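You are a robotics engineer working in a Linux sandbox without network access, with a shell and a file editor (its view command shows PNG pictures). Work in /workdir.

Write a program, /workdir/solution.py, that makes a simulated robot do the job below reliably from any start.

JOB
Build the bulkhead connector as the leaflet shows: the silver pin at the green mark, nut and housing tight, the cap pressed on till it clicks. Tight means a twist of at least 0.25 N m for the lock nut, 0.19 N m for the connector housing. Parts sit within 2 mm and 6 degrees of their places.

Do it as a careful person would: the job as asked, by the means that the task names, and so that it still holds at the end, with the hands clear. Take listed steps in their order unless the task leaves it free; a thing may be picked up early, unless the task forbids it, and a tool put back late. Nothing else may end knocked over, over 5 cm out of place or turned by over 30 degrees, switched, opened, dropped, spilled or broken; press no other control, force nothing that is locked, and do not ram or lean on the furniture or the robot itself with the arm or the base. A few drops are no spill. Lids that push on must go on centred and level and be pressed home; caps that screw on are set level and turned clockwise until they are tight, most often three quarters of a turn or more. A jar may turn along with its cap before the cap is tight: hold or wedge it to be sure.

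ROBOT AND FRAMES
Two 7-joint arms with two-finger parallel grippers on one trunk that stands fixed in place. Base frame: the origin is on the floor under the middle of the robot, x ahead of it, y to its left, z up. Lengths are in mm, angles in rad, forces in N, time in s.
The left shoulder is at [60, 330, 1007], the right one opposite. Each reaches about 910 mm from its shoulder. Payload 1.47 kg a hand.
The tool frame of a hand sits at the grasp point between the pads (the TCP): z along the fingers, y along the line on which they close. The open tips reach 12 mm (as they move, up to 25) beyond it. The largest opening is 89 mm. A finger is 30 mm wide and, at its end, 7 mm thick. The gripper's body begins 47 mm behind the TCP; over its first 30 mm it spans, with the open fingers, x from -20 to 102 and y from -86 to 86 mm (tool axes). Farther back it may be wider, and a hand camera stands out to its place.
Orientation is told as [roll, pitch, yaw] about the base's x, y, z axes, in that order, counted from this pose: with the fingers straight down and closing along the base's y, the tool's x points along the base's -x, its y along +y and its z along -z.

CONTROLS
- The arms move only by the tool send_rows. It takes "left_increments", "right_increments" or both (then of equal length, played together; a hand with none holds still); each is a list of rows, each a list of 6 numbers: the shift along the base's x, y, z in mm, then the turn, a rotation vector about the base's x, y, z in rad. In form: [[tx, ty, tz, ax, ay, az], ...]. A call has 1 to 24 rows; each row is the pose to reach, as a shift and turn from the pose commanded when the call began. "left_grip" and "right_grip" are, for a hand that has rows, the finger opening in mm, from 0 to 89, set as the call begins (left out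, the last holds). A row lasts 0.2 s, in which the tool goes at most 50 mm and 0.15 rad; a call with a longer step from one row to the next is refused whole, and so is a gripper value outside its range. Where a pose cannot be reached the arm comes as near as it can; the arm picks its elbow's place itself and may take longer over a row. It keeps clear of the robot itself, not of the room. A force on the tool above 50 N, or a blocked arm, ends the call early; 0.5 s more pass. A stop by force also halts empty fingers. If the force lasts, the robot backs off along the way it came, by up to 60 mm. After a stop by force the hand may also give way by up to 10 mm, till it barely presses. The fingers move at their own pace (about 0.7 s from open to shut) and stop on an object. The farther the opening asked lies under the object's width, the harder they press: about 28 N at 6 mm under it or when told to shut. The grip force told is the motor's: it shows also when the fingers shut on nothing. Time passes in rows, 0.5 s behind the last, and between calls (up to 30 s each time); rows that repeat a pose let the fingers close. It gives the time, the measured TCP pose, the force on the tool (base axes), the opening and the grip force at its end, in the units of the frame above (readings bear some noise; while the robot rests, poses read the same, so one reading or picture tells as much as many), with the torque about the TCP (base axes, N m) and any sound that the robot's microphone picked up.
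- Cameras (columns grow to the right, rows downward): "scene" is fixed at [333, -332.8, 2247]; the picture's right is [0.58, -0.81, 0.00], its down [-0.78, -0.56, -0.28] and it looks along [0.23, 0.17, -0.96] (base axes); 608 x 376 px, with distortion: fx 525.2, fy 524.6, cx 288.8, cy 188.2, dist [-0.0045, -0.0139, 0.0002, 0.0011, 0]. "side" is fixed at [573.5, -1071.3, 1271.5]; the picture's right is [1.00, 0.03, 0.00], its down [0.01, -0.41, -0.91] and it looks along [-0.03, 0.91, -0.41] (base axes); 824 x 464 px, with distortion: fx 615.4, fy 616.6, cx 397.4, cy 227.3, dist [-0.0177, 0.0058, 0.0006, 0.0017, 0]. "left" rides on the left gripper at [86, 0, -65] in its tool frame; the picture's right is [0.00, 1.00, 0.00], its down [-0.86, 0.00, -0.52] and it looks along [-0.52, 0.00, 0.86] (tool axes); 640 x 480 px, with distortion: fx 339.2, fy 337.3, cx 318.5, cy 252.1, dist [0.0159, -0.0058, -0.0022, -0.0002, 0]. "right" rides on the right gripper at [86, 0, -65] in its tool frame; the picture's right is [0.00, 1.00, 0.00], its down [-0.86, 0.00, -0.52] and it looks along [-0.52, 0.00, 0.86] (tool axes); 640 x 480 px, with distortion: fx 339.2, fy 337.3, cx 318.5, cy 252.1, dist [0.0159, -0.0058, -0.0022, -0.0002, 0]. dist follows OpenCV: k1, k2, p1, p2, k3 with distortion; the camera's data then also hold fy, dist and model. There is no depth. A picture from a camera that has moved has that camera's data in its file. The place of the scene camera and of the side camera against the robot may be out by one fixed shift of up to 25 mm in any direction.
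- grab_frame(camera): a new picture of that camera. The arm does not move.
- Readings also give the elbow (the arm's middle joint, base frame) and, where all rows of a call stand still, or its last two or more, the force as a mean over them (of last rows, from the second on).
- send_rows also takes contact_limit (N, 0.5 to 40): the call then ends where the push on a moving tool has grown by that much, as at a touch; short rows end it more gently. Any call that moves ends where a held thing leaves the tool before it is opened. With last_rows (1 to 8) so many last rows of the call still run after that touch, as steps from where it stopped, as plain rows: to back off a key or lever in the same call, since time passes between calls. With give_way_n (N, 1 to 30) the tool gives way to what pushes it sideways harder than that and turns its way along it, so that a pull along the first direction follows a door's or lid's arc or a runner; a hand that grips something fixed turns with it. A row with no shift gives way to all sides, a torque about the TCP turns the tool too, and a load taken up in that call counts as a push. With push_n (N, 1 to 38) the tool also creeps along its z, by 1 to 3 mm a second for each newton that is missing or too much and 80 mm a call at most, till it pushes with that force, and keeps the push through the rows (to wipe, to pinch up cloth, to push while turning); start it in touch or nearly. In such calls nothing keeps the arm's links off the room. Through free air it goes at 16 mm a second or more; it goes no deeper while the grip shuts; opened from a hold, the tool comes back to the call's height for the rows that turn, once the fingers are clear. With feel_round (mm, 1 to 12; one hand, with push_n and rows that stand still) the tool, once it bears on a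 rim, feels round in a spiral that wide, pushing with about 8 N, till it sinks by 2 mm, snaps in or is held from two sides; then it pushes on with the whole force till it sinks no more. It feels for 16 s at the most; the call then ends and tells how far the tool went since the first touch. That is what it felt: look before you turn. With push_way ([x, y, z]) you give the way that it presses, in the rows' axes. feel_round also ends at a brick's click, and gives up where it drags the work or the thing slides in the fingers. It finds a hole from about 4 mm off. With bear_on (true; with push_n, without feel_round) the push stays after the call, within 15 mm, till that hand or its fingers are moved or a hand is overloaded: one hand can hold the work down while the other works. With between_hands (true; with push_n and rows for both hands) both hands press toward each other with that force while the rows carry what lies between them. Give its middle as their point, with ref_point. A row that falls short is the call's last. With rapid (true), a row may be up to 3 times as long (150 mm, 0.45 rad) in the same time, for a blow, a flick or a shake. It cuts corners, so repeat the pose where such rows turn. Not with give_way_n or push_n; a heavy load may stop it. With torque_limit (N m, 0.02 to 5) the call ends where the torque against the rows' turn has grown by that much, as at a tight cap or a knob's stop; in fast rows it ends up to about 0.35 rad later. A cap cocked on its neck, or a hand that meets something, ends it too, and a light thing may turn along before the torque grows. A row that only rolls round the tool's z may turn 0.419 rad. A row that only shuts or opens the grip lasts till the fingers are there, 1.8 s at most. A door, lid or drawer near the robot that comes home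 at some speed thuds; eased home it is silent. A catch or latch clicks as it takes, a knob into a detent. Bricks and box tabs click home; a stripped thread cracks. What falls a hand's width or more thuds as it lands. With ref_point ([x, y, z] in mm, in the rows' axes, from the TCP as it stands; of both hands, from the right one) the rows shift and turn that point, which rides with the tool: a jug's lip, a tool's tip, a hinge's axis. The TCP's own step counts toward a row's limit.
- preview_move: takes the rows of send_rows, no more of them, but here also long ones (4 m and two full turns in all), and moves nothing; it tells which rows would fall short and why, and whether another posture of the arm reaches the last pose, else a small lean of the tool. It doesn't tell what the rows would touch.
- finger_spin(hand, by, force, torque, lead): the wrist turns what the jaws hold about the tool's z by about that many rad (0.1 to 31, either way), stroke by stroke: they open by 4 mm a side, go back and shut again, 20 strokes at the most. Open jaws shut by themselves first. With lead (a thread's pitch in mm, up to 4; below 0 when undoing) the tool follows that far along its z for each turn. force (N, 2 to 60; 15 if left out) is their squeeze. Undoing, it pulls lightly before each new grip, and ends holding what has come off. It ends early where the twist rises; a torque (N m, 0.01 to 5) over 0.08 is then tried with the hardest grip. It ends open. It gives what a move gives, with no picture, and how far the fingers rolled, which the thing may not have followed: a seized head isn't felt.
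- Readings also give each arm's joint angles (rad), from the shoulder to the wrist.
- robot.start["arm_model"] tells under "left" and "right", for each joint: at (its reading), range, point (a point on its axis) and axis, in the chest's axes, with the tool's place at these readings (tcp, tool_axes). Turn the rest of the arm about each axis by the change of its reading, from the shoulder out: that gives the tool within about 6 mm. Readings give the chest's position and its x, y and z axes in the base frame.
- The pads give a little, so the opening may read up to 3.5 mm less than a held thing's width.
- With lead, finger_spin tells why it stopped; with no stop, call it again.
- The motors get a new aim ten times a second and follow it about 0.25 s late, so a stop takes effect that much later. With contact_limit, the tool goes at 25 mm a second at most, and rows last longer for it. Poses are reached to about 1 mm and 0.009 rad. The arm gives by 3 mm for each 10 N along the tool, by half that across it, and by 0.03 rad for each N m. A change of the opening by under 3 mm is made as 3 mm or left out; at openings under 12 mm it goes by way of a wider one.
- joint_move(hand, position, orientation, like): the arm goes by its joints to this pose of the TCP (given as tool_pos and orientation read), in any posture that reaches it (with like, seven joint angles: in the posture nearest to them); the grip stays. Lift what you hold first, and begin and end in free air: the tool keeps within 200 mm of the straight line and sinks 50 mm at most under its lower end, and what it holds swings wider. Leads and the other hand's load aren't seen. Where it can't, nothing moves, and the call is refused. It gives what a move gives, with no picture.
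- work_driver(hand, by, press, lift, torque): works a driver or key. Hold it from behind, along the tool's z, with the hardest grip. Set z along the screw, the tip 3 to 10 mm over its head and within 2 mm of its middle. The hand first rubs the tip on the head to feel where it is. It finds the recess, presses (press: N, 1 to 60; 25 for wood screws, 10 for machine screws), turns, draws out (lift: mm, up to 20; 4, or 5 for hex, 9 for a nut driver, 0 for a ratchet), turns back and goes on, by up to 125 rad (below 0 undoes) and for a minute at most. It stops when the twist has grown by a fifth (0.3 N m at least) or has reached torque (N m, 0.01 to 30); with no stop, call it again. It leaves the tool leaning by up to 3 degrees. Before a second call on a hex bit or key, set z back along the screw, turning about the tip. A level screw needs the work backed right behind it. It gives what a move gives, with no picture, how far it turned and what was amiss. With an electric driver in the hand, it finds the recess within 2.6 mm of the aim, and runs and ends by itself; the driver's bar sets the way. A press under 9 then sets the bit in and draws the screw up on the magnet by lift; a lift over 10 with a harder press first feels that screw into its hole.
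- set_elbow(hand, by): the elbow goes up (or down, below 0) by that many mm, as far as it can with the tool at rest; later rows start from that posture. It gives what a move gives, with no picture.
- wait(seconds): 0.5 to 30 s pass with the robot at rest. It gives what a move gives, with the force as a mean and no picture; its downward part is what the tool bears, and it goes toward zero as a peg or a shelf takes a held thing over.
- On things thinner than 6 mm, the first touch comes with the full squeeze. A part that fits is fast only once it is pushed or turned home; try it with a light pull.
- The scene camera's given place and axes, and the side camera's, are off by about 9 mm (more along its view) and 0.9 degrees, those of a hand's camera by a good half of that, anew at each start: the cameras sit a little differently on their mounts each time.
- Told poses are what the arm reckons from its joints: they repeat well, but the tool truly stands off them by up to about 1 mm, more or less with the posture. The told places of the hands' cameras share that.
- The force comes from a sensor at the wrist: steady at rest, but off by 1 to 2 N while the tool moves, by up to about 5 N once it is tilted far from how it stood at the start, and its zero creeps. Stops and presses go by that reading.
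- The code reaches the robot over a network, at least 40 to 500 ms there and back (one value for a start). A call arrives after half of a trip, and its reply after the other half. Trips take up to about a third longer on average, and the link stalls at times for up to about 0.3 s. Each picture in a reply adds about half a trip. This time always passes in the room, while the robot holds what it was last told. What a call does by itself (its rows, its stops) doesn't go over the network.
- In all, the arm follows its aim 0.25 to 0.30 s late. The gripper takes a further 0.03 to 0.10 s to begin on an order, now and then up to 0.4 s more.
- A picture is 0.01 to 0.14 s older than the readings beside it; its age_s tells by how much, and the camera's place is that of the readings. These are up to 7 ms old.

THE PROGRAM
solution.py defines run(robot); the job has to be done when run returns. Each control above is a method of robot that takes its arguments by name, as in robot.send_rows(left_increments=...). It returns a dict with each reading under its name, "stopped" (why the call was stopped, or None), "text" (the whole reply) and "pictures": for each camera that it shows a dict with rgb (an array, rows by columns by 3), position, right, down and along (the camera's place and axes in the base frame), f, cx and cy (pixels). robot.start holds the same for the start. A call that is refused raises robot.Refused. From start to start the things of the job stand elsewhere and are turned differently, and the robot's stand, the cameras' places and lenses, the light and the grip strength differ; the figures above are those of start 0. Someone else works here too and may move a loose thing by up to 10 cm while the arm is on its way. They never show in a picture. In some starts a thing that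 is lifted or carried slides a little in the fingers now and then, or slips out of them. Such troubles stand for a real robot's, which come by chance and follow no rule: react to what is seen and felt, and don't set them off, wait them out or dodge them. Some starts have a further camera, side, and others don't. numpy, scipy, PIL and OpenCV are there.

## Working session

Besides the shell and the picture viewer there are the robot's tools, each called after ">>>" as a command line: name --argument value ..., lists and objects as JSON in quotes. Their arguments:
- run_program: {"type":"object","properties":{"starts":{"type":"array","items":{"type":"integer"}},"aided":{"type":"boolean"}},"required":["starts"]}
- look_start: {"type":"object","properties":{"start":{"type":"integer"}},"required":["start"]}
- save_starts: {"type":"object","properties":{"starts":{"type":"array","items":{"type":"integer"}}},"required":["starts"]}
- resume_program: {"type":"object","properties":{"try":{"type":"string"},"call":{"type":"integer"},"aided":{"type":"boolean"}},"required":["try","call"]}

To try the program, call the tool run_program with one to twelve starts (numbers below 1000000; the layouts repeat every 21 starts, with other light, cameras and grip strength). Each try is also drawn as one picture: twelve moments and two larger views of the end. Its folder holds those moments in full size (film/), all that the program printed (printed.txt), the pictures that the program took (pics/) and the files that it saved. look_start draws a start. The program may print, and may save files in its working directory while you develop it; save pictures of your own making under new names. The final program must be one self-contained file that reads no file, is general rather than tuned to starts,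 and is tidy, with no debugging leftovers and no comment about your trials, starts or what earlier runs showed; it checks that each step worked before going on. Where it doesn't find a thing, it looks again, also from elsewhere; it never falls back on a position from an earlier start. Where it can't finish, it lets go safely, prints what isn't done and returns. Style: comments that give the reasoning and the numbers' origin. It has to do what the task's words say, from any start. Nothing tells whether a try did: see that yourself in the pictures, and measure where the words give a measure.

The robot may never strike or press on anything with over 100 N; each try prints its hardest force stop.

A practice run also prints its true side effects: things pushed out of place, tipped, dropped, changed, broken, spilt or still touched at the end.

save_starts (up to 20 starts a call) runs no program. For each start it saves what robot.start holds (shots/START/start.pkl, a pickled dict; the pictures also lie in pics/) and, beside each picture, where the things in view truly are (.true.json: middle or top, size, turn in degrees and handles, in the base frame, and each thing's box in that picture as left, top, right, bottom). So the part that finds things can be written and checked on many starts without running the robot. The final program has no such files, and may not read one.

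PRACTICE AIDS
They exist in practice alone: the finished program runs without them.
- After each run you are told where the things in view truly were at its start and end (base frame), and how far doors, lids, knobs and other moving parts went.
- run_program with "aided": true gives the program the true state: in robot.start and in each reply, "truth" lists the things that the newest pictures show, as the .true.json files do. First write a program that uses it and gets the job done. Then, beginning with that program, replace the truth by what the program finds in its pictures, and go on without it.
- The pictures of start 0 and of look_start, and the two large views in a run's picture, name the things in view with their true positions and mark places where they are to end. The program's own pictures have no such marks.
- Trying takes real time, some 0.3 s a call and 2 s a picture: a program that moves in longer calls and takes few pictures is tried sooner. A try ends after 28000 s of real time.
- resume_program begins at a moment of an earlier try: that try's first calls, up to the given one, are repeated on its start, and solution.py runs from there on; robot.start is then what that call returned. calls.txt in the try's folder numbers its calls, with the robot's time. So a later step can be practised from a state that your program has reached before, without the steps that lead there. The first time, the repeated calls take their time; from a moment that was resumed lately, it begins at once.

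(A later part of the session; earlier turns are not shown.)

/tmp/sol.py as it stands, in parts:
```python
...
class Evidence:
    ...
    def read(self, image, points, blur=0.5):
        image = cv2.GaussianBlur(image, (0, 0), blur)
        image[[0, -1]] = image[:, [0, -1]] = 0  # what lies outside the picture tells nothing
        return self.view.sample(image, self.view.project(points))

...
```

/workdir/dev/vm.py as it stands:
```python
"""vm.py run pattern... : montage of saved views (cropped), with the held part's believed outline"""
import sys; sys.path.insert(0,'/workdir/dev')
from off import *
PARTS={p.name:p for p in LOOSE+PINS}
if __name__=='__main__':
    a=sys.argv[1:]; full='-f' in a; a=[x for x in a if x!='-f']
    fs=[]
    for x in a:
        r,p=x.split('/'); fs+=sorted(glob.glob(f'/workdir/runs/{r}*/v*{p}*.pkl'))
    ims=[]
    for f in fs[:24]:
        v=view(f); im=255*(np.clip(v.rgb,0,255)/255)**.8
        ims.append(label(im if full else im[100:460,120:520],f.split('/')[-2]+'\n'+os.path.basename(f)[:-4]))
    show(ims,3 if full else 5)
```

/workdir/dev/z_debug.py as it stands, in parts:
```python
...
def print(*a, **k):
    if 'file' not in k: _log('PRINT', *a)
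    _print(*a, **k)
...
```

>>> run_program --starts '[145,152,153,154,155,156,157,158,159,160,161,162]' --aided true

```text
start 145: the program ran to its end; ended at 1004 s after 393 calls; force stops 0; side effects: none; picture: runs/051_start145/film.png
truly, at the start (base frame, mm): flange gasket middle [665.0, 270.0, 756.0], turned -90.0 degrees; lower insert middle [803.0, 274.0, 755.0], turned -130.0 degrees; earth pin middle [685.0, -85.0, 787.0], turned -90.0 degrees; contact pin middle [685.0, -121.0, 785.0], turned -90.0 degrees; contact pin middle [645.0, -49.0, 785.0], turned -90.0 degrees; contact pin middle [645.0, -85.0, 785.0], turned -90.0 degrees; contact pin middle [645.0, -121.0, 785.0], turned -90.0 degrees; contact pin middle [685.0, -49.0, 785.0], turned -90.0 degrees; seal disc middle [723.0, 396.0, 744.0], turned 143.0 degrees; upper insert middle [566.0, 265.0, 747.0], turned -149.0 degrees; coding ring middle [577.0, 36.0, 745.0], turned -8.0 degrees; lock nut middle [612.0, 398.0, 745.0], turned 76.0 degrees; connector housing middle [804.0, 20.0, 770.0], turned -73.0 degrees; dust cap middle [830.0, -136.0, 747.0], turned 7.0 degrees
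truly, at the end (base frame, mm): flange gasket middle [665.0, 100.0, 766.0], turned -82.0 degrees; lower insert middle [666.0, 100.0, 779.0], turned -91.0 degrees; earth pin middle [664.0, 88.0, 790.0], turned -90.0 degrees; contact pin middle [676.0, 94.0, 788.0], turned -31.0 degrees; contact pin middle [654.0, 107.0, 788.0], turned -73.0 degrees; contact pin middle [665.0, 113.0, 788.0], turned -51.0 degrees; contact pin middle [675.0, 106.0, 788.0], turned -78.0 degrees; contact pin middle [654.0, 94.0, 788.0], turned -92.0 degrees; seal disc middle [665.0, 100.0, 800.0], turned 149.0 degrees; upper insert middle [665.0, 100.0, 811.0], turned 150.0 degrees; coding ring middle [665.0, 100.0, 819.0], turned 32.0 degrees; lock nut middle [665.0, 100.0, 772.0], turned 3.0 degrees; connector housing middle [665.0, 100.0, 808.0], turned -22.0 degrees; dust cap middle [665.0, 100.0, 835.0], turned 27.0 degrees; connector shell middle [665.0, 100.0, 763.0], turned -91.0 degrees; harness clip middle [1029.0, -446.0, 752.0], turned -20.0 degrees
the seal disc is not where it was; looking again

start 152: the program ran to its end; ended at 973 s after 376 calls; force stops 0; side effects: none; picture: runs/051_start152/film.png
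truly, at the start (base frame, mm): flange gasket middle [665.0, 270.0, 756.0], turned -90.0 degrees; lower insert middle [835.0, 66.0, 755.0], turned 175.0 degrees; earth pin middle [685.0, -85.0, 787.0], turned -90.0 degrees; contact pin middle [685.0, -121.0, 785.0], turned -90.0 degrees; contact pin middle [645.0, -49.0, 785.0], turned -90.0 degrees; contact pin middle [645.0, -85.0, 785.0], turned -90.0 degrees; contact pin middle [645.0, -121.0, 785.0], turned -90.0 degrees; contact pin middle [685.0, -49.0, 785.0], turned -90.0 degrees; seal disc middle [561.0, 158.0, 744.0], turned -150.0 degrees; upper insert middle [766.0, 373.0, 747.0], turned -109.0 degrees; coding ring middle [750.0, 116.0, 745.0], turned 75.0 degrees; lock nut middle [655.0, 402.0, 745.0], turned -131.0 degrees; connector housing middle [779.0, -28.0, 770.0], turned -64.0 degrees; dust cap middle [794.0, -124.0, 747.0], turned 71.0 degrees; connector shell middle [665.0, 100.0, 763.0], turned -90.0 degrees
truly, at the end (base frame, mm): flange gasket middle [664.0, 100.0, 766.0], turned -90.0 degrees; lower insert middle [666.0, 101.0, 779.0], turned -92.0 degrees; earth pin middle [665.0, 89.0, 790.0], turned -92.0 degrees; contact pin middle [676.0, 107.0, 788.0], turned -76.0 degrees; contact pin middle [654.0, 95.0, 788.0], turned -62.0 degrees; contact pin middle [666.0, 114.0, 788.0], turned -47.0 degrees; contact pin middle [676.0, 94.0, 788.0], turned -91.0 degrees; contact pin middle [655.0, 108.0, 788.0], turned -92.0 degrees; seal disc middle [665.0, 101.0, 800.0], turned -152.0 degrees; upper insert middle [665.0, 101.0, 811.0], turned -152.0 degrees; coding ring middle [750.0, 116.0, 745.0], turned 75.0 degrees; lock nut middle [665.0, 101.0, 772.0], turned -133.0 degrees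; connector housing middle [665.0, 101.0, 814.0], turned -74.0 degrees; dust cap middle [794.0, -124.0, 747.0], turned 71.0 degrees; connector shell middle [665.0, 101.0, 763.0], turned -90.0 degrees
the housing slipped out of the fingers; looking again
Stopped: the housing does not sit in its place. Not done: housing, coding ring, cap.

start 153: the program ran to its end; ended at 932 s after 396 calls; force stops 0; side effects: none; picture: runs/051_start153/film.png
truly, at the start (base frame, mm): flange gasket middle [715.0, 220.0, 756.0], turned -90.0 degrees; lower insert middle [605.0, 67.0, 755.0], turned -57.0 degrees; earth pin middle [735.0, -135.0, 787.0], turned -90.0 degrees; contact pin middle [735.0, -171.0, 785.0], turned -90.0 degrees; contact pin middle [695.0, -99.0, 785.0], turned -90.0 degrees; contact pin middle [695.0, -135.0, 785.0], turned -90.0 degrees; contact pin middle [695.0, -171.0, 785.0], turned -90.0 degrees; contact pin middle [735.0, -99.0, 785.0], turned -90.0 degrees; seal disc middle [857.0, 191.0, 744.0], turned -61.0 degrees; upper insert middle [598.0, 183.0, 747.0], turned -17.0 degrees; coding ring middle [644.0, -252.0, 745.0], turned 110.0 degrees; lock nut middle [783.0, 325.0, 745.0], turned 39.0 degrees; connector housing middle [870.0, 101.0, 770.0], turned 67.0 degrees; dust cap middle [738.0, -286.0, 747.0], turned -37.0 degrees; connector shell middle [715.0, 50.0, 763.0], turned -90.0 degrees
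truly, at the end (base frame, mm): flange gasket middle [715.0, 50.0, 766.0], turned -116.0 degrees; lower insert middle [716.0, 50.0, 779.0], turned -91.0 degrees; earth pin middle [715.0, 38.0, 790.0], turned -90.0 degrees; contact pin middle [725.0, 44.0, 788.0], turned -35.0 degrees; contact pin middle [704.0, 57.0, 788.0], turned -90.0 degrees; contact pin middle [715.0, 63.0, 788.0], turned -61.0 degrees; contact pin middle [726.0, 57.0, 788.0], turned -90.0 degrees; contact pin middle [704.0, 45.0, 788.0], turned -74.0 degrees; seal disc middle [715.0, 50.0, 800.0], turned -31.0 degrees; upper insert middle [715.0, 51.0, 811.0], turned -31.0 degrees; coding ring middle [716.0, 50.0, 819.0], turned 95.0 degrees; lock nut middle [715.0, 50.0, 772.0], turned 13.0 degrees; connector housing middle [715.0, 50.0, 808.0], turned 48.0 degrees; dust cap middle [715.0, 50.0, 835.0], turned -12.0 degrees

start 154: the program ran to its end; ended at 987 s after 415 calls; force stops 0; side effects: none; picture: runs/051_start154/film.png
truly, at the start (base frame, mm): flange gasket middle [669.0, 217.0, 756.0], turned -89.0 degrees; lower insert middle [846.0, 380.0, 755.0], turned 130.0 degrees; earth pin middle [685.0, -135.0, 787.0], turned -90.0 degrees; contact pin middle [685.0, -171.0, 785.0], turned -90.0 degrees; contact pin middle [645.0, -99.0, 785.0], turned -90.0 degrees; contact pin middle [645.0, -135.0, 785.0], turned -90.0 degrees; contact pin middle [645.0, -171.0, 785.0], turned -90.0 degrees; contact pin middle [685.0, -99.0, 785.0], turned -90.0 degrees; seal disc middle [565.0, -35.0, 744.0], turned -108.0 degrees; upper insert middle [565.0, 213.0, 747.0], turned -148.0 degrees; coding ring middle [824.0, -22.0, 745.0], turned -54.0 degrees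; lock nut middle [762.0, 345.0, 745.0], turned 29.0 degrees; connector housing middle [817.0, -114.0, 770.0], turned -13.0 degrees; dust cap middle [720.0, -250.0, 747.0], turned -100.0 degrees; connector shell middle [665.0, 50.0, 763.0], turned -90.0 degrees
truly, at the end (base frame, mm): flange gasket middle [665.0, 51.0, 766.0], turned -90.0 degrees; lower insert middle [666.0, 51.0, 779.0], turned -89.0 degrees; earth pin middle [665.0, 39.0, 790.0], turned -88.0 degrees; contact pin middle [675.0, 57.0, 788.0], turned -89.0 degrees; contact pin middle [654.0, 45.0, 788.0], turned -59.0 degrees; contact pin middle [665.0, 64.0, 788.0], turned -47.0 degrees; contact pin middle [675.0, 45.0, 788.0], turned -47.0 degrees; contact pin middle [654.0, 57.0, 788.0], turned -91.0 degrees; seal disc middle [665.0, 51.0, 800.0], turned -91.0 degrees; upper insert middle [664.0, 51.0, 811.0], turned 149.0 degrees; coding ring middle [664.0, 51.0, 819.0], turned 14.0 degrees; lock nut middle [665.0, 50.0, 772.0], turned -7.0 degrees; connector housing middle [665.0, 50.0, 808.0], turned 12.0 degrees; dust cap middle [665.0, 50.0, 835.0], turned -73.0 degrees; harness clip middle [1029.0, -495.0, 752.0], turned -20.0 degrees

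start 155: the program ran to its end; ended at 977 s after 399 calls; force stops 0; side effects: none; picture: runs/051_start155/film.png
truly, at the start (base frame, mm): flange gasket middle [665.0, 170.0, 756.0], turned -90.0 degrees; lower insert middle [560.0, 345.0, 755.0], turned -98.0 degrees; earth pin middle [685.0, -185.0, 787.0], turned -90.0 degrees; contact pin middle [685.0, -221.0, 785.0], turned -90.0 degrees; contact pin middle [645.0, -149.0, 785.0], turned -90.0 degrees; contact pin middle [645.0, -185.0, 785.0], turned -90.0 degrees; contact pin middle [645.0, -221.0, 785.0], turned -90.0 degrees; contact pin middle [685.0, -149.0, 785.0], turned -90.0 degrees; seal disc middle [564.0, 90.0, 744.0], turned -178.0 degrees; upper insert middle [840.0, 25.0, 747.0], turned 83.0 degrees; coding ring middle [577.0, -81.0, 745.0], turned -98.0 degrees; lock nut middle [706.0, 313.0, 745.0], turned -79.0 degrees; connector housing middle [821.0, -57.0, 770.0], turned 112.0 degrees; dust cap middle [668.0, -361.0, 747.0], turned 81.0 degrees; connector shell middle [665.0, 0.0, 763.0], turned -90.0 degrees
truly, at the end (base frame, mm): flange gasket middle [665.0, 0.0, 766.0], turned -90.0 degrees; lower insert middle [666.0, 0.0, 779.0], turned -94.0 degrees; earth pin middle [664.0, -13.0, 790.0], turned -93.0 degrees; contact pin middle [676.0, 5.0, 788.0], turned -64.0 degrees; contact pin middle [654.0, -6.0, 788.0], turned -63.0 degrees; contact pin middle [666.0, 12.0, 788.0], turned -93.0 degrees; contact pin middle [675.0, -7.0, 788.0], turned -62.0 degrees; contact pin middle [654.0, 7.0, 788.0], turned -33.0 degrees; seal disc middle [665.0, 0.0, 800.0], turned 146.0 degrees; upper insert middle [665.0, 0.0, 811.0], turned 146.0 degrees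; coding ring middle [665.0, 0.0, 819.0], turned -112.0 degrees; lock nut middle [665.0, 0.0, 772.0], turned -129.0 degrees; connector housing middle [665.0, 0.0, 808.0], turned 174.0 degrees; dust cap middle [665.0, 0.0, 835.0], turned 84.0 degrees

start 156: the program ran to its end; ended at 911 s after 393 calls; force stops 0; side effects: none; picture: runs/051_start156/film.png
truly, at the start (base frame, mm): flange gasket middle [665.0, 120.0, 756.0], turned -90.0 degrees; lower insert middle [547.0, -38.0, 755.0], turned -102.0 degrees; earth pin middle [685.0, -235.0, 787.0], turned -90.0 degrees; contact pin middle [685.0, -271.0, 785.0], turned -90.0 degrees; contact pin middle [645.0, -199.0, 785.0], turned -90.0 degrees; contact pin middle [645.0, -235.0, 785.0], turned -90.0 degrees; contact pin middle [645.0, -271.0, 785.0], turned -90.0 degrees; contact pin middle [685.0, -199.0, 785.0], turned -90.0 degrees; seal disc middle [562.0, 160.0, 744.0], turned -62.0 degrees; upper insert middle [789.0, 218.0, 747.0], turned 157.0 degrees; coding ring middle [556.0, -199.0, 745.0], turned -160.0 degrees; lock nut middle [705.0, 276.0, 745.0], turned 142.0 degrees; connector housing middle [778.0, -33.0, 770.0], turned -164.0 degrees; dust cap middle [762.0, -362.0, 747.0], turned -84.0 degrees; connector shell middle [665.0, -50.0, 763.0], turned -90.0 degrees
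truly, at the end (base frame, mm): flange gasket middle [665.0, -49.0, 766.0], turned -99.0 degrees; lower insert middle [666.0, -49.0, 779.0], turned -89.0 degrees; earth pin middle [665.0, -62.0, 790.0], turned -88.0 degrees; contact pin middle [675.0, -43.0, 788.0], turned -59.0 degrees; contact pin middle [654.0, -56.0, 788.0], turned -59.0 degrees; contact pin middle [665.0, -37.0, 788.0], turned -89.0 degrees; contact pin middle [676.0, -55.0, 788.0], turned -60.0 degrees; contact pin middle [654.0, -43.0, 788.0], turned -50.0 degrees; seal disc middle [664.0, -49.0, 800.0], turned -89.0 degrees; upper insert middle [664.0, -50.0, 811.0], turned 151.0 degrees; coding ring middle [665.0, -50.0, 819.0], turned -147.0 degrees; lock nut middle [665.0, -50.0, 772.0], turned 88.0 degrees; connector housing middle [665.0, -50.0, 808.0], turned -137.0 degrees; dust cap middle [665.0, -50.0, 835.0], turned -54.0 degrees

start 157: the program ran to its end; ended at 924 s after 402 calls; force stops 0; side effects: none; picture: runs/051_start157/film.png
truly, at the start (base frame, mm): flange gasket middle [665.0, 120.0, 756.0], turned -90.0 degrees; lower insert middle [772.0, 41.0, 755.0], turned 40.0 degrees; earth pin middle [685.0, -235.0, 787.0], turned -90.0 degrees; contact pin middle [685.0, -271.0, 785.0], turned -90.0 degrees; contact pin middle [645.0, -199.0, 785.0], turned -90.0 degrees; contact pin middle [645.0, -235.0, 785.0], turned -90.0 degrees; contact pin middle [645.0, -271.0, 785.0], turned -90.0 degrees; contact pin middle [685.0, -199.0, 785.0], turned -90.0 degrees; seal disc middle [799.0, 205.0, 744.0], turned 53.0 degrees; upper insert middle [563.0, 84.0, 747.0], turned -45.0 degrees; coding ring middle [568.0, -164.0, 745.0], turned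 -173.0 degrees; lock nut middle [645.0, 244.0, 745.0], turned -100.0 degrees; connector housing middle [806.0, -201.0, 770.0], turned 169.0 degrees; dust cap middle [717.0, -506.0, 747.0], turned -49.0 degrees; connector shell middle [665.0, -50.0, 763.0], turned -90.0 degrees
truly, at the end (base frame, mm): flange gasket middle [665.0, -49.0, 766.0], turned -96.0 degrees; lower insert middle [666.0, -50.0, 779.0], turned -89.0 degrees; earth pin middle [665.0, -63.0, 790.0], turned -87.0 degrees; contact pin middle [676.0, -44.0, 788.0], turned -61.0 degrees; contact pin middle [654.0, -57.0, 788.0], turned -60.0 degrees; contact pin middle [665.0, -38.0, 788.0], turned -88.0 degrees; contact pin middle [676.0, -56.0, 788.0], turned -60.0 degrees; contact pin middle [654.0, -44.0, 788.0], turned -53.0 degrees; seal disc middle [665.0, -50.0, 800.0], turned 30.0 degrees; upper insert middle [665.0, -50.0, 811.0], turned -88.0 degrees; coding ring middle [665.0, -50.0, 819.0], turned -161.0 degrees; lock nut middle [665.0, -50.0, 772.0], turned -135.0 degrees; connector housing middle [665.0, -50.0, 808.0], turned -163.0 degrees; dust cap middle [665.0, -50.0, 835.0], turned -9.0 degrees
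the lock nut is not where it was; looking again

start 158: the program ran to its end; ended at 485 s after 196 calls; force stops 0; side effects: none; picture: runs/051_start158/film.png
truly, at the start (base frame, mm): flange gasket middle [662.0, 172.0, 756.0], turned -93.0 degrees; lower insert middle [798.0, 46.0, 755.0], turned -55.0 degrees; earth pin middle [685.0, -185.0, 787.0], turned -90.0 degrees; contact pin middle [685.0, -221.0, 785.0], turned -90.0 degrees; contact pin middle [645.0, -149.0, 785.0], turned -90.0 degrees; contact pin middle [645.0, -185.0, 785.0], turned -90.0 degrees; contact pin middle [645.0, -221.0, 785.0], turned -90.0 degrees; contact pin middle [685.0, -149.0, 785.0], turned -90.0 degrees; seal disc middle [547.0, 270.0, 744.0], turned 108.0 degrees; upper insert middle [666.0, 289.0, 747.0], turned -172.0 degrees; coding ring middle [822.0, -159.0, 745.0], turned -105.0 degrees; lock nut middle [566.0, 157.0, 745.0], turned 64.0 degrees; connector housing middle [786.0, -56.0, 770.0], turned 146.0 degrees; dust cap middle [735.0, -319.0, 747.0], turned -122.0 degrees; connector shell middle [665.0, 0.0, 763.0], turned -90.0 degrees
truly, at the end (base frame, mm): flange gasket middle [664.0, 1.0, 766.0], turned -93.0 degrees; lower insert middle [666.0, 1.0, 779.0], turned -90.0 degrees; earth pin middle [664.0, -11.0, 790.0], turned -92.0 degrees; contact pin middle [685.0, -221.0, 785.0], turned -90.0 degrees; contact pin middle [645.0, -149.0, 785.0], turned -86.0 degrees; contact pin middle [645.0, -185.0, 785.0], turned -90.0 degrees; contact pin middle [645.0, -221.0, 785.0], turned -90.0 degrees; contact pin middle [685.0, -149.0, 785.0], turned -90.0 degrees; seal disc middle [547.0, 270.0, 744.0], turned 108.0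 degrees; upper insert middle [666.0, 289.0, 747.0], turned -172.0 degrees; coding ring middle [822.0, -159.0, 745.0], turned -105.0 degrees; lock nut middle [665.0, 1.0, 772.0], turned 40.0 degrees; connector housing middle [786.0, -56.0, 770.0], turned 146.0 degrees; dust cap middle [735.0, -319.0, 747.0], turned -122.0 degrees
the gold pin slipped out of the fingers; looking again
Stopped: the gold pin is lost. Not done: pins, seal disc, upper insert, housing, coding ring, cap.

start 159: the program ran to its end; ended at 968 s after 419 calls; force stops 0; side effects: none; picture: runs/051_start159/film.png
truly, at the start (base frame, mm): flange gasket middle [665.0, 170.0, 756.0], turned -90.0 degrees; lower insert middle [813.0, -228.0, 755.0], turned 54.0 degrees; earth pin middle [685.0, -185.0, 787.0], turned -90.0 degrees; contact pin middle [685.0, -221.0, 785.0], turned -90.0 degrees; contact pin middle [645.0, -149.0, 785.0], turned -90.0 degrees; contact pin middle [645.0, -185.0, 785.0], turned -90.0 degrees; contact pin middle [645.0, -221.0, 785.0], turned -90.0 degrees; contact pin middle [685.0, -149.0, 785.0], turned -90.0 degrees; seal disc middle [555.0, -52.0, 744.0], turned 155.0 degrees; upper insert middle [544.0, 123.0, 747.0], turned 76.0 degrees; coding ring middle [901.0, -323.0, 745.0], turned 43.0 degrees; lock nut middle [721.0, 285.0, 745.0], turned -73.0 degrees; connector housing middle [785.0, -65.0, 770.0], turned 95.0 degrees; dust cap middle [649.0, -303.0, 747.0], turned -103.0 degrees; connector shell middle [665.0, 0.0, 763.0], turned -90.0 degrees
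truly, at the end (base frame, mm): flange gasket middle [666.0, 0.0, 766.0], turned -90.0 degrees; lower insert middle [666.0, 1.0, 779.0], turned -91.0 degrees; earth pin middle [665.0, -12.0, 790.0], turned -90.0 degrees; contact pin middle [676.0, 7.0, 788.0], turned -61.0 degrees; contact pin middle [654.0, -6.0, 788.0], turned -61.0 degrees; contact pin middle [666.0, 13.0, 788.0], turned -90.0 degrees; contact pin middle [676.0, -6.0, 788.0], turned -60.0 degrees; contact pin middle [654.0, 7.0, 788.0], turned -44.0 degrees; seal disc middle [665.0, 1.0, 800.0], turned 149.0 degrees; upper insert middle [665.0, 1.0, 811.0], turned 89.0 degrees; coding ring middle [666.0, 0.0, 819.0], turned 96.0 degrees; lock nut middle [665.0, 0.0, 772.0], turned -103.0 degrees; connector housing middle [665.0, 0.0, 808.0], turned 155.0 degrees; dust cap middle [665.0, 0.0, 835.0], turned -109.0 degrees; harness clip middle [1029.0, -545.0, 752.0], turned -20.0 degrees

start 160: the program ran to its end; ended at 972 s after 387 calls; force stops 0; side effects: none; picture: runs/051_start160/film.png
truly, at the start (base frame, mm): flange gasket middle [665.0, 120.0, 756.0], turned -90.0 degrees; lower insert middle [574.0, -208.0, 755.0], turned -1.0 degrees; earth pin middle [685.0, -235.0, 787.0], turned -90.0 degrees; contact pin middle [685.0, -271.0, 785.0], turned -90.0 degrees; contact pin middle [645.0, -199.0, 785.0], turned -90.0 degrees; contact pin middle [645.0, -235.0, 785.0], turned -90.0 degrees; contact pin middle [645.0, -271.0, 785.0], turned -90.0 degrees; contact pin middle [685.0, -199.0, 785.0], turned -90.0 degrees; seal disc middle [559.0, 171.0, 744.0], turned -79.0 degrees; upper insert middle [749.0, 37.0, 747.0], turned -140.0 degrees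; coding ring middle [568.0, -322.0, 745.0], turned 90.0 degrees; lock nut middle [559.0, 50.0, 745.0], turned 175.0 degrees; connector housing middle [792.0, -122.0, 770.0], turned -119.0 degrees; dust cap middle [702.0, -409.0, 747.0], turned -138.0 degrees; connector shell middle [665.0, -50.0, 763.0], turned -90.0 degrees
truly, at the end (base frame, mm): flange gasket middle [665.0, -49.0, 766.0], turned -96.0 degrees; lower insert middle [666.0, -50.0, 779.0], turned -92.0 degrees; earth pin middle [665.0, -62.0, 790.0], turned -92.0 degrees; contact pin middle [676.0, -44.0, 788.0], turned -62.0 degrees; contact pin middle [654.0, -56.0, 788.0], turned -62.0 degrees; contact pin middle [666.0, -37.0, 788.0], turned -94.0 degrees; contact pin middle [676.0, -57.0, 788.0], turned -62.0 degrees; contact pin middle [654.0, -43.0, 788.0], turned -49.0 degrees; seal disc middle [665.0, -50.0, 800.0], turned -93.0 degrees; upper insert middle [665.0, -50.0, 811.0], turned -153.0 degrees; coding ring middle [665.0, -50.0, 819.0], turned 159.0 degrees; lock nut middle [665.0, -50.0, 772.0], turned 179.0 degrees; connector housing middle [665.0, -50.0, 808.0], turned -100.0 degrees; dust cap middle [665.0, -50.0, 835.0], turned -88.0 degrees

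start 161: the program ran to its end; ended at 1011 s after 392 calls; force stops 0; side effects: none; picture: runs/051_start161/film.png
truly, at the start (base frame, mm): flange gasket middle [665.0, 170.0, 756.0], turned -90.0 degrees; lower insert middle [561.0, 18.0, 755.0], turned -9.0 degrees; earth pin middle [685.0, -185.0, 787.0], turned -90.0 degrees; contact pin middle [685.0, -221.0, 785.0], turned -90.0 degrees; contact pin middle [645.0, -149.0, 785.0], turned -90.0 degrees; contact pin middle [645.0, -185.0, 785.0], turned -90.0 degrees; contact pin middle [645.0, -221.0, 785.0], turned -90.0 degrees; contact pin middle [685.0, -149.0, 785.0], turned -90.0 degrees; seal disc middle [779.0, 66.0, 744.0], turned 53.0 degrees; upper insert middle [742.0, 237.0, 747.0], turned -90.0 degrees; coding ring middle [885.0, -168.0, 745.0], turned -41.0 degrees; lock nut middle [596.0, 339.0, 745.0], turned -39.0 degrees; connector housing middle [763.0, -92.0, 770.0], turned -43.0 degrees; dust cap middle [678.0, -309.0, 747.0], turned 106.0 degrees; connector shell middle [665.0, 0.0, 763.0], turned -90.0 degrees
truly, at the end (base frame, mm): flange gasket middle [664.0, 0.0, 766.0], turned -89.0 degrees; lower insert middle [666.0, 0.0, 779.0], turned -92.0 degrees; earth pin middle [665.0, -12.0, 790.0], turned -92.0 degrees; contact pin middle [676.0, 6.0, 788.0], turned -77.0 degrees; contact pin middle [654.0, -6.0, 788.0], turned -60.0 degrees; contact pin middle [665.0, 13.0, 788.0], turned -92.0 degrees; contact pin middle [676.0, -6.0, 788.0], turned -63.0 degrees; contact pin middle [654.0, 7.0, 788.0], turned -44.0 degrees; seal disc middle [665.0, 1.0, 800.0], turned 28.0 degrees; upper insert middle [665.0, 1.0, 811.0], turned -92.0 degrees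; coding ring middle [665.0, 0.0, 819.0], turned 23.0 degrees; lock nut middle [665.0, 0.0, 772.0], turned -120.0 degrees; connector housing middle [665.0, 0.0, 808.0], turned -22.0 degrees; dust cap middle [665.0, 1.0, 836.0], turned 160.0 degrees

start 162: the program ran to its end; ended at 943 s after 395 calls; force stops 0; side effects: none; picture: runs/051_start162/film.png
truly, at the start (base frame, mm): flange gasket middle [667.0, 221.0, 756.0], turned -96.0 degrees; lower insert middle [547.0, 290.0, 755.0], turned -18.0 degrees; earth pin middle [685.0, -135.0, 787.0], turned -90.0 degrees; contact pin middle [685.0, -171.0, 785.0], turned -90.0 degrees; contact pin middle [645.0, -99.0, 785.0], turned -90.0 degrees; contact pin middle [645.0, -135.0, 785.0], turned -90.0 degrees; contact pin middle [645.0, -171.0, 785.0], turned -90.0 degrees; contact pin middle [685.0, -99.0, 785.0], turned -90.0 degrees; seal disc middle [763.0, 41.0, 744.0], turned -123.0 degrees; upper insert middle [554.0, 79.0, 747.0], turned -143.0 degrees; coding ring middle [790.0, -223.0, 745.0], turned -21.0 degrees; lock nut middle [630.0, 419.0, 745.0], turned 115.0 degrees; connector housing middle [760.0, -51.0, 770.0], turned -64.0 degrees; dust cap middle [616.0, -282.0, 747.0], turned -117.0 degrees; connector shell middle [665.0, 50.0, 763.0], turned -90.0 degrees
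truly, at the end (base frame, mm): flange gasket middle [665.0, 50.0, 766.0], turned -99.0 degrees; lower insert middle [666.0, 51.0, 779.0], turned -90.0 degrees; earth pin middle [665.0, 38.0, 790.0], turned -87.0 degrees; contact pin middle [676.0, 45.0, 788.0], turned -41.0 degrees; contact pin middle [654.0, 57.0, 788.0], turned -75.0 degrees; contact pin middle [665.0, 63.0, 788.0], turned -43.0 degrees; contact pin middle [676.0, 57.0, 788.0], turned -75.0 degrees; contact pin middle [654.0, 45.0, 788.0], turned -75.0 degrees; seal disc middle [665.0, 51.0, 800.0], turned -90.0 degrees; upper insert middle [665.0, 50.0, 811.0], turned -150.0 degrees; coding ring middle [665.0, 50.0, 819.0], turned 5.0 degrees; lock nut middle [665.0, 50.0, 772.0], turned 38.0 degrees; connector housing middle [665.0, 50.0, 808.0], turned -50.0 degrees; dust cap middle [665.0, 50.0, 835.0], turned -50.0 degrees; harness clip middle [1029.0, -495.0, 752.0], turned -20.0 degrees
```

```bash
cd /workdir; sed -n '/STEP housing/,$p' runs/051_start152/log.txt | grep -v "^  look" | cut -c1-230 | head -40; echo; sed -n '/STEP pins/,$p' runs/051_start158/log.txt | tail -32 | cut -c1-230
```

```text
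STEP housing call 287 cpu 23
 take housing right h25 lean 25 -> h35 lean 25 gap 7 [780.2 -27.5 740. ] yaw -0.0 tilt 0.0 to [665.6 101.5 784. ] cost 0.3 spare 48 87
  resight [779.1 -27.9 740. ] yaw -0.0 tilt 0.0 [0.75] err [ 0.1  0.1 -0. ] dyaw 0.0 truetilt 0
    r lower t764 n20 [770.9 -30.7 781.2] e [-0.4  0.8  0.3] h25 F [-0.7 -0.4  0.3] Mz 0.01 w 69.6 0.2 
    r grip t766 n1 [771.1 -30.8 781.6] e [ 0.2 -0.1  0.4] h25 F [-1.3 -0.8  1.9] Mz -0.01 w 55.7 22.0 
    r glide t768 n9 [771.8 -31.4 905.8] e [ 0.7 -0.6 -1.8] h25 F [-1.1 -0.5  0.6] Mz 0.02 w 48.8 0.0 ['stopped in row 8 (right hand): the held thing left the tool; the commanded pose is now the measured one']
PRINT the housing slipped out of the fingers; looking again
  SEEK housing trust True True fallen False [740.3 -43.4 740. ] yaw -0.0 tilt 0.0 axis h171 err [0.3 0.6 0. ] dyaw 0.0 truetilt 0 cpu 0
 take housing right h25 lean 19 -> h35 lean 19 gap 7 [740.3 -43.4 740. ] yaw -0.0 tilt 0.0 to [665.6 101.5 784. ] cost 0.0 spare 68 63
  resight [740.  -43.7 740. ] yaw 0.0 tilt 0.0 [0.67] err [ 0.   0.3 -0. ] dyaw 0.0 truetilt 0
    r lower t784 n20 [735.  -46.2 780.3] e [0.3 0.  0. ] h25 F [-0.9 -0.2  0.4] Mz -0.01 w 69.6 0.1 
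    r grip t787 n1 [734.8 -46.2 780.4] e [-0.2  0.   0.1] h25 F [-0.9 -0.3  0.6] Mz -0.01 w 55.7 22.0 
  inhand housing moved [0. 0. 0.] [0. 0. 0.] [0.51, 0.51] | before err [ 0.2  0.1 -0.2] dyaw 0.0 truetilt 0 | after err [ 0.2  0.1 -0.2] dyaw 0.0 truetilt 0
  anchor [665.1 100.  740. ] yaw 0.1 tilt 0.0 | shell [-0.7  0.4  0. ] yaw 0.0 tilt 0.0 [([665.0, 101.0], -90.0)] [1.0, 0.92]
    r lower t810 n56 [660.3  97.  824.8] e [0.4 0.2 1.9] h36 F [-1.9 -1.5  3.1] Mz 0.04 w 55.7 21.9 
    r grip t812 n1 [660.2  97.  824.7] e [-0.1  0.  -0.1] h36 F [-0.8 -0.3  0.7] Mz 0.0 w 65.9 0.1 
  anchor [666.3 101.1 740. ] yaw 0.2 tilt 0.0 | shell [-0.7  0.4  0. ] yaw -0.0 tilt 0.0 [([665.0, 101.0], -90.0)] [1.0, 0.96]
  inspect housing want 44 None [0.39] err [0.6 0.4 0. ] dyaw 0.0 truetilt 0
    l lower t830 n13 [665.4 101.6 864.2] e [-0.2  0.2 -0.4] h-21 F [ 0.5 -0.1  0.1] Mz 0.01 w 49.6 0.1 
    l press t833 n8 [666.7 101.2 843.6] e [  1.3  -0.4 -20.6] h-21 F [-2.1  0.8  9.7] Mz 0.01 w 50.4 1.7 
    l glide t835 n6 [666.  101.1 863.9] e [-0.7 -0.1 -6.7] h-21 F [0.3 0.  0.1] Mz 0.02 w 57.3 0.0 
  press housing (10, 0) above -23.0
  anchor [666.5 101.1 740. ] yaw 0.0 tilt 0.0 | shell [-0.6  0.3  0. ] yaw 0.0 tilt 0.0 [([665.0, 101.0], -90.0)] [1.0, 1.0]
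  inspect housing want 44 None [0.34] err [0.9 0.4 0. ] dyaw 0.0 truetilt 0
    l lower t848 n13 [665.5 101.6 864.3] e [-0.4  0.2 -0.3] h69 F [0.5 0.  0.5] Mz 0.03 w 49.9 0.0 
    l press t851 n8 [666.1 101.  844.3] e [  0.6  -0.6 -20. ] h69 F [-3.8  0.8 11.1] Mz 0.04 w 48.0 9.8 
    l glide t853 n6 [665.6 101.4 863.9] e [-0.5  0.4 -7.4] h69 F [0.4 0.1 0.2] Mz 0.02 w 57.6 0.1 
  press housing (10, 90) above -22.3
  anchor [666.3 101.1 740. ] yaw 0.2 tilt 0.0 | shell [-0.5  0.3  0. ] yaw -0.1 tilt 0.0 [([665.0, 101.0], -90.0)] [1.0, 0.92]
  inspect housing want 44 None [0.33] err [0.8 0.4 0. ] dyaw 0.0 truetilt 0
    l lower t870 n13 [665.8 100.9 864.4] e [ 0.  -0.5 -0.2] h24 F [ 0.4 -0.1  0.1] Mz 0.02 w 49.6 0.1 
    l press t873 n8 [666.7 101.3 843.6] e [  0.9   0.4 -20.8] h25 F [-2.   1.1  9.7] Mz 0.04 w 50.4 2.5 
    l glide t875 n6 [665.4 101.1 863.6] e [-1.3 -0.2 -7. ] h25 F [ 0.4 -0.3  0.1] Mz 0.0 w 57.6 0.0 
  press housing (10, 45) above -23.0
  anchor [666.2 100.9 740. ] yaw 0.2 tilt 0.0 | shell [-0.4  0.3  0. ] yaw -0.1 tilt 0.0 [([665.0, 101.0], -90.0)] [1.0, 0.92]
  inspect housing want 44 None [0.39] err [0.8 0.2 0. ] dyaw 0.0 truetilt 0
  find_fallen -0.16 4 [666.5 279.3 771.7] tilt 114
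  SEEK housing trust True False fallen False None   cpu 8
PRINT Stopped: the housing does not sit in its place. Not done: housing, coding ring, cap.
END call 377 cpu 33

STEP pins call 156 cpu 18
 take silver pin right h5 lean 19 -> h0 lean 19 gap 7 [ 684.7 -185.3  744.5] yaw 0.0 tilt 0.0 to [663.4 -11.4 780. ] cost 0.3 spare 165 111
  look v024_pins_take call 159
  resight [ 684.2 -185.7  744.9] yaw 0.0 tilt 0.0 [0.72] err [-0.8 -0.7  0.4] dyaw 0.0 truetilt 0
    r lower t414 n15 [ 677.8 -185.4  828.5] e [0.4 0.9 0.4] h5 F [-0.3  0.4  0.9] Mz -0.02 w 19.9 0.0 
    r grip t415 n1 [ 677.7 -185.5  828.4] e [-0.1 -0.1 -0.1] h5 F [-0.2  0.6  0.9] Mz -0.03 w 6.1 27.2 
  look v025_pins_insert call 165
  inhand silver pin moved [0. 0. 0.] [0. 0. 0.] [0.93, 0.72] | before err [-0.5 -0.6  0.7] dyaw 0.0 truetilt 0 | after err [-0.5 -0.6  0.7] dyaw 0.0 truetilt 0
  anchor [664.6   0.  740. ] yaw -0.2 tilt 0.0 | shell [-0.6  0.4  0. ] yaw -0.0 tilt 0.0 [([665.0, 1.0], -90.0)] [0.99, 1.0]
    r lower t433 n33 [656.5 -11.3 863.1] e [-0.3  0.5 -0.1] h1 F [-0.4  0.5  0.7] Mz -0.03 w 6.1 27.4 
    r grip t434 n1 [656.5 -11.3 863.3] e [0.  0.  0.2] h1 F [-0.4  0.5  1. ] Mz -0.02 w 16.0 0.0 
  look v026_pins_look_at call 172
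  anchor [664.5  -0.4 740. ] yaw -0.1 tilt 0.0 | shell [-0.7  0.2  0. ] yaw -0.1 tilt 0.0 [([665.0, 1.0], -90.0)] [1.0, 0.6]
  holes ['silver pin', None, None, None, None, None]
 take gold pin right h5 lean 19 -> h30 lean 19 gap 7 [ 644.8 -149.3  744.5] yaw 0.0 tilt 0.0 to [652.3  -6.1 780. ] cost 0.1 spare 193 129
  look v027_pins_take call 175
  resight [ 644.6 -149.6  745.3] yaw 0.0 tilt 0.0 [0.76] err [-0.4 -0.6  1.3] dyaw 0.0 truetilt 0
    r lower t447 n14 [ 637.8 -149.8  828.4] e [-0.   0.4 -0. ] h5 F [-0.1  0.3  0.6] Mz -0.03 w 19.6 0.0 
    r grip t448 n1 [ 637.8 -149.8  828.6] e [0.  0.  0.2] h5 F [0.  0.2 0.6] Mz -0.02 w 6.1 27.3 
    r glide t450 n9 [ 637.5 -149.8  927.1] e [ -0.3   0.  -22.2] h5 F [-0.2  0.5  0.7] Mz -0.02 w 0.0 22.8 ['stopped in row 6 (right hand): the held thing left the tool; the commanded pose is now the measured one']
PRINT the gold pin slipped out of the fingers; looking again
  look v028_pins_look_at call 182
  look v029_pins_seek_fallen call 185
  look v030_pins_seek_fallen call 187
  look v031_pins_seek_fallen call 190
  look v032_pins_seek_fallen call 192
  find_fallen 0.00 4 [1005.   138.9  823.4] tilt 35
  look v033_pins_look_at call 194
  SEEK gold pin trust True False fallen False None   cpu 2
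PRINT Stopped: the gold pin is lost. Not done: pins, seal disc, upper insert, housing, coding ring, cap.
END call 196 cpu 20
```

```bash
cd /workdir; python - <<'EOF'
import glob,re,collections,numpy as np
D=collections.defaultdict(list)
for r in sorted(glob.glob('runs/0[3-9]*')):
    try: L=open(r+'/log.txt').read().split('\n')
    except: continue
    part=None
    for l in L:
        if l.startswith(' take'): part=l[6:].split(' left')[0].split(' right')[0]
        m=re.match(r'  inspect (.*) want .* \[([\d.]+)\] (err|no)',l)
        if m: D['inspect '+m[1]].append((float(m[2]),r[5:]))
        m=re.match(r'  resight \[.* \[([\d.]+)\] (err|no)',l)
        if m: D['resight '+part].append((float(m[1]),r[5:]))
        m=re.match(r'  anchor .* \[([\d.]+), ([\d.]+)\]$',l)
        if m: D['plate'].append((float(m[1]),r[5:])); D['flange'].append((float(m[2]),r[5:]))
for k,v in sorted(D.items()):
    v.sort(); print(k,len(v),'median',v[len(v)//2][0],' '.join('%.2f(%s)'%(a,b.replace('_start',':')) for a,b in v[:7]))
EOF
python dev/vm.py '051_start158/028' '051_start152/housing_look_at' -f
```

```text
flange 1615 median 1.0 0.00(033:11) 0.00(037:40) 0.00(042:100) 0.00(042:106) 0.00(042:110) 0.00(042:110) 0.00(042:110)
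inspect cap 46 median 1.0 0.95(051:153) 0.99(037:48) 0.99(037:57) 0.99(042:101) 0.99(042:108) 0.99(042:109) 0.99(047:122)
inspect coding ring 50 median 0.76 0.00(050:143) 0.00(050:143) 0.00(050:143) 0.00(050:143) 0.68(042:111) 0.69(050:144) 0.70(051:162)
inspect housing 52 median 0.6 0.33(042:107) 0.33(051:152) 0.34(051:152) 0.39(051:152) 0.39(051:152) 0.43(042:107) 0.45(047:120)
inspect lock nut 70 median 0.81 0.73(051:154) 0.75(049:137) 0.76(042:100) 0.76(042:107) 0.76(042:108) 0.77(038:41) 0.77(042:101)
inspect lower insert 79 median 0.94 0.07(033:17) 0.18(033:17) 0.24(033:17) 0.27(033:17) 0.93(037:38) 0.93(038:53) 0.93(042:108)
inspect seal disc 52 median 0.61 0.08(047:121) 0.09(047:121) 0.10(047:121) 0.13(047:121) 0.54(047:129) 0.56(047:128) 0.57(042:106)
inspect upper insert 48 median 0.81 0.75(047:126) 0.77(050:144) 0.77(050:151) 0.77(051:160) 0.78(042:103) 0.78(042:110) 0.78(051:145)
plate 1615 median 1.0 0.80(051:152) 0.85(051:153) 0.88(051:152) 0.89(051:152) 0.92(042:103) 0.92(050:144) 0.94(033:11)
resight cap 46 median 0.97 0.79(047:129) 0.83(042:108) 0.84(050:145) 0.85(042:103) 0.85(047:131) 0.85(051:145) 0.88(050:140)
resight coding ring 49 median 0.82 0.72(047:131) 0.73(042:110) 0.73(051:153) 0.74(047:126) 0.75(047:130) 0.76(042:107) 0.76(047:123)
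resight gasket 87 median 0.74 0.42(033:11) 0.55(033:15) 0.58(051:145) 0.59(041:53) 0.60(030:6) 0.60(033:15) 0.60(037:38)
resight gold pin 278 median 0.84 0.66(051:160) 0.68(037:57) 0.68(051:157) 0.71(037:38) 0.71(051:154) 0.73(042:109) 0.74(037:57)
resight housing 49 median 0.83 0.67(051:152) 0.75(047:120) 0.75(047:131) 0.75(050:142) 0.75(051:145) 0.75(051:152) 0.77(037:38)
resight lock nut 84 median 0.77 0.68(030:6) 0.69(049:135) 0.70(038:41) 0.70(051:153) 0.71(033:15) 0.71(037:41) 0.71(042:103)
resight lower insert 108 median 0.98 0.84(050:145) 0.84(051:145) 0.87(051:156) 0.88(030:6) 0.91(049:132) 0.92(033:15) 0.92(049:133)
resight seal disc 62 median 0.88 0.70(050:141) 0.72(037:38) 0.73(051:162) 0.75(050:145) 0.76(051:145) 0.77(050:142) 0.77(050:150)
resight silver pin 70 median 0.77 0.67(051:152) 0.71(037:57) 0.71(042:101) 0.71(050:151) 0.72(042:107) 0.72(042:110) 0.72(051:158)
resight upper insert 48 median 0.86 0.80(050:142) 0.80(051:160) 0.81(037:32) 0.81(047:130) 0.82(047:129) 0.83(042:103) 0.83(042:108)
```

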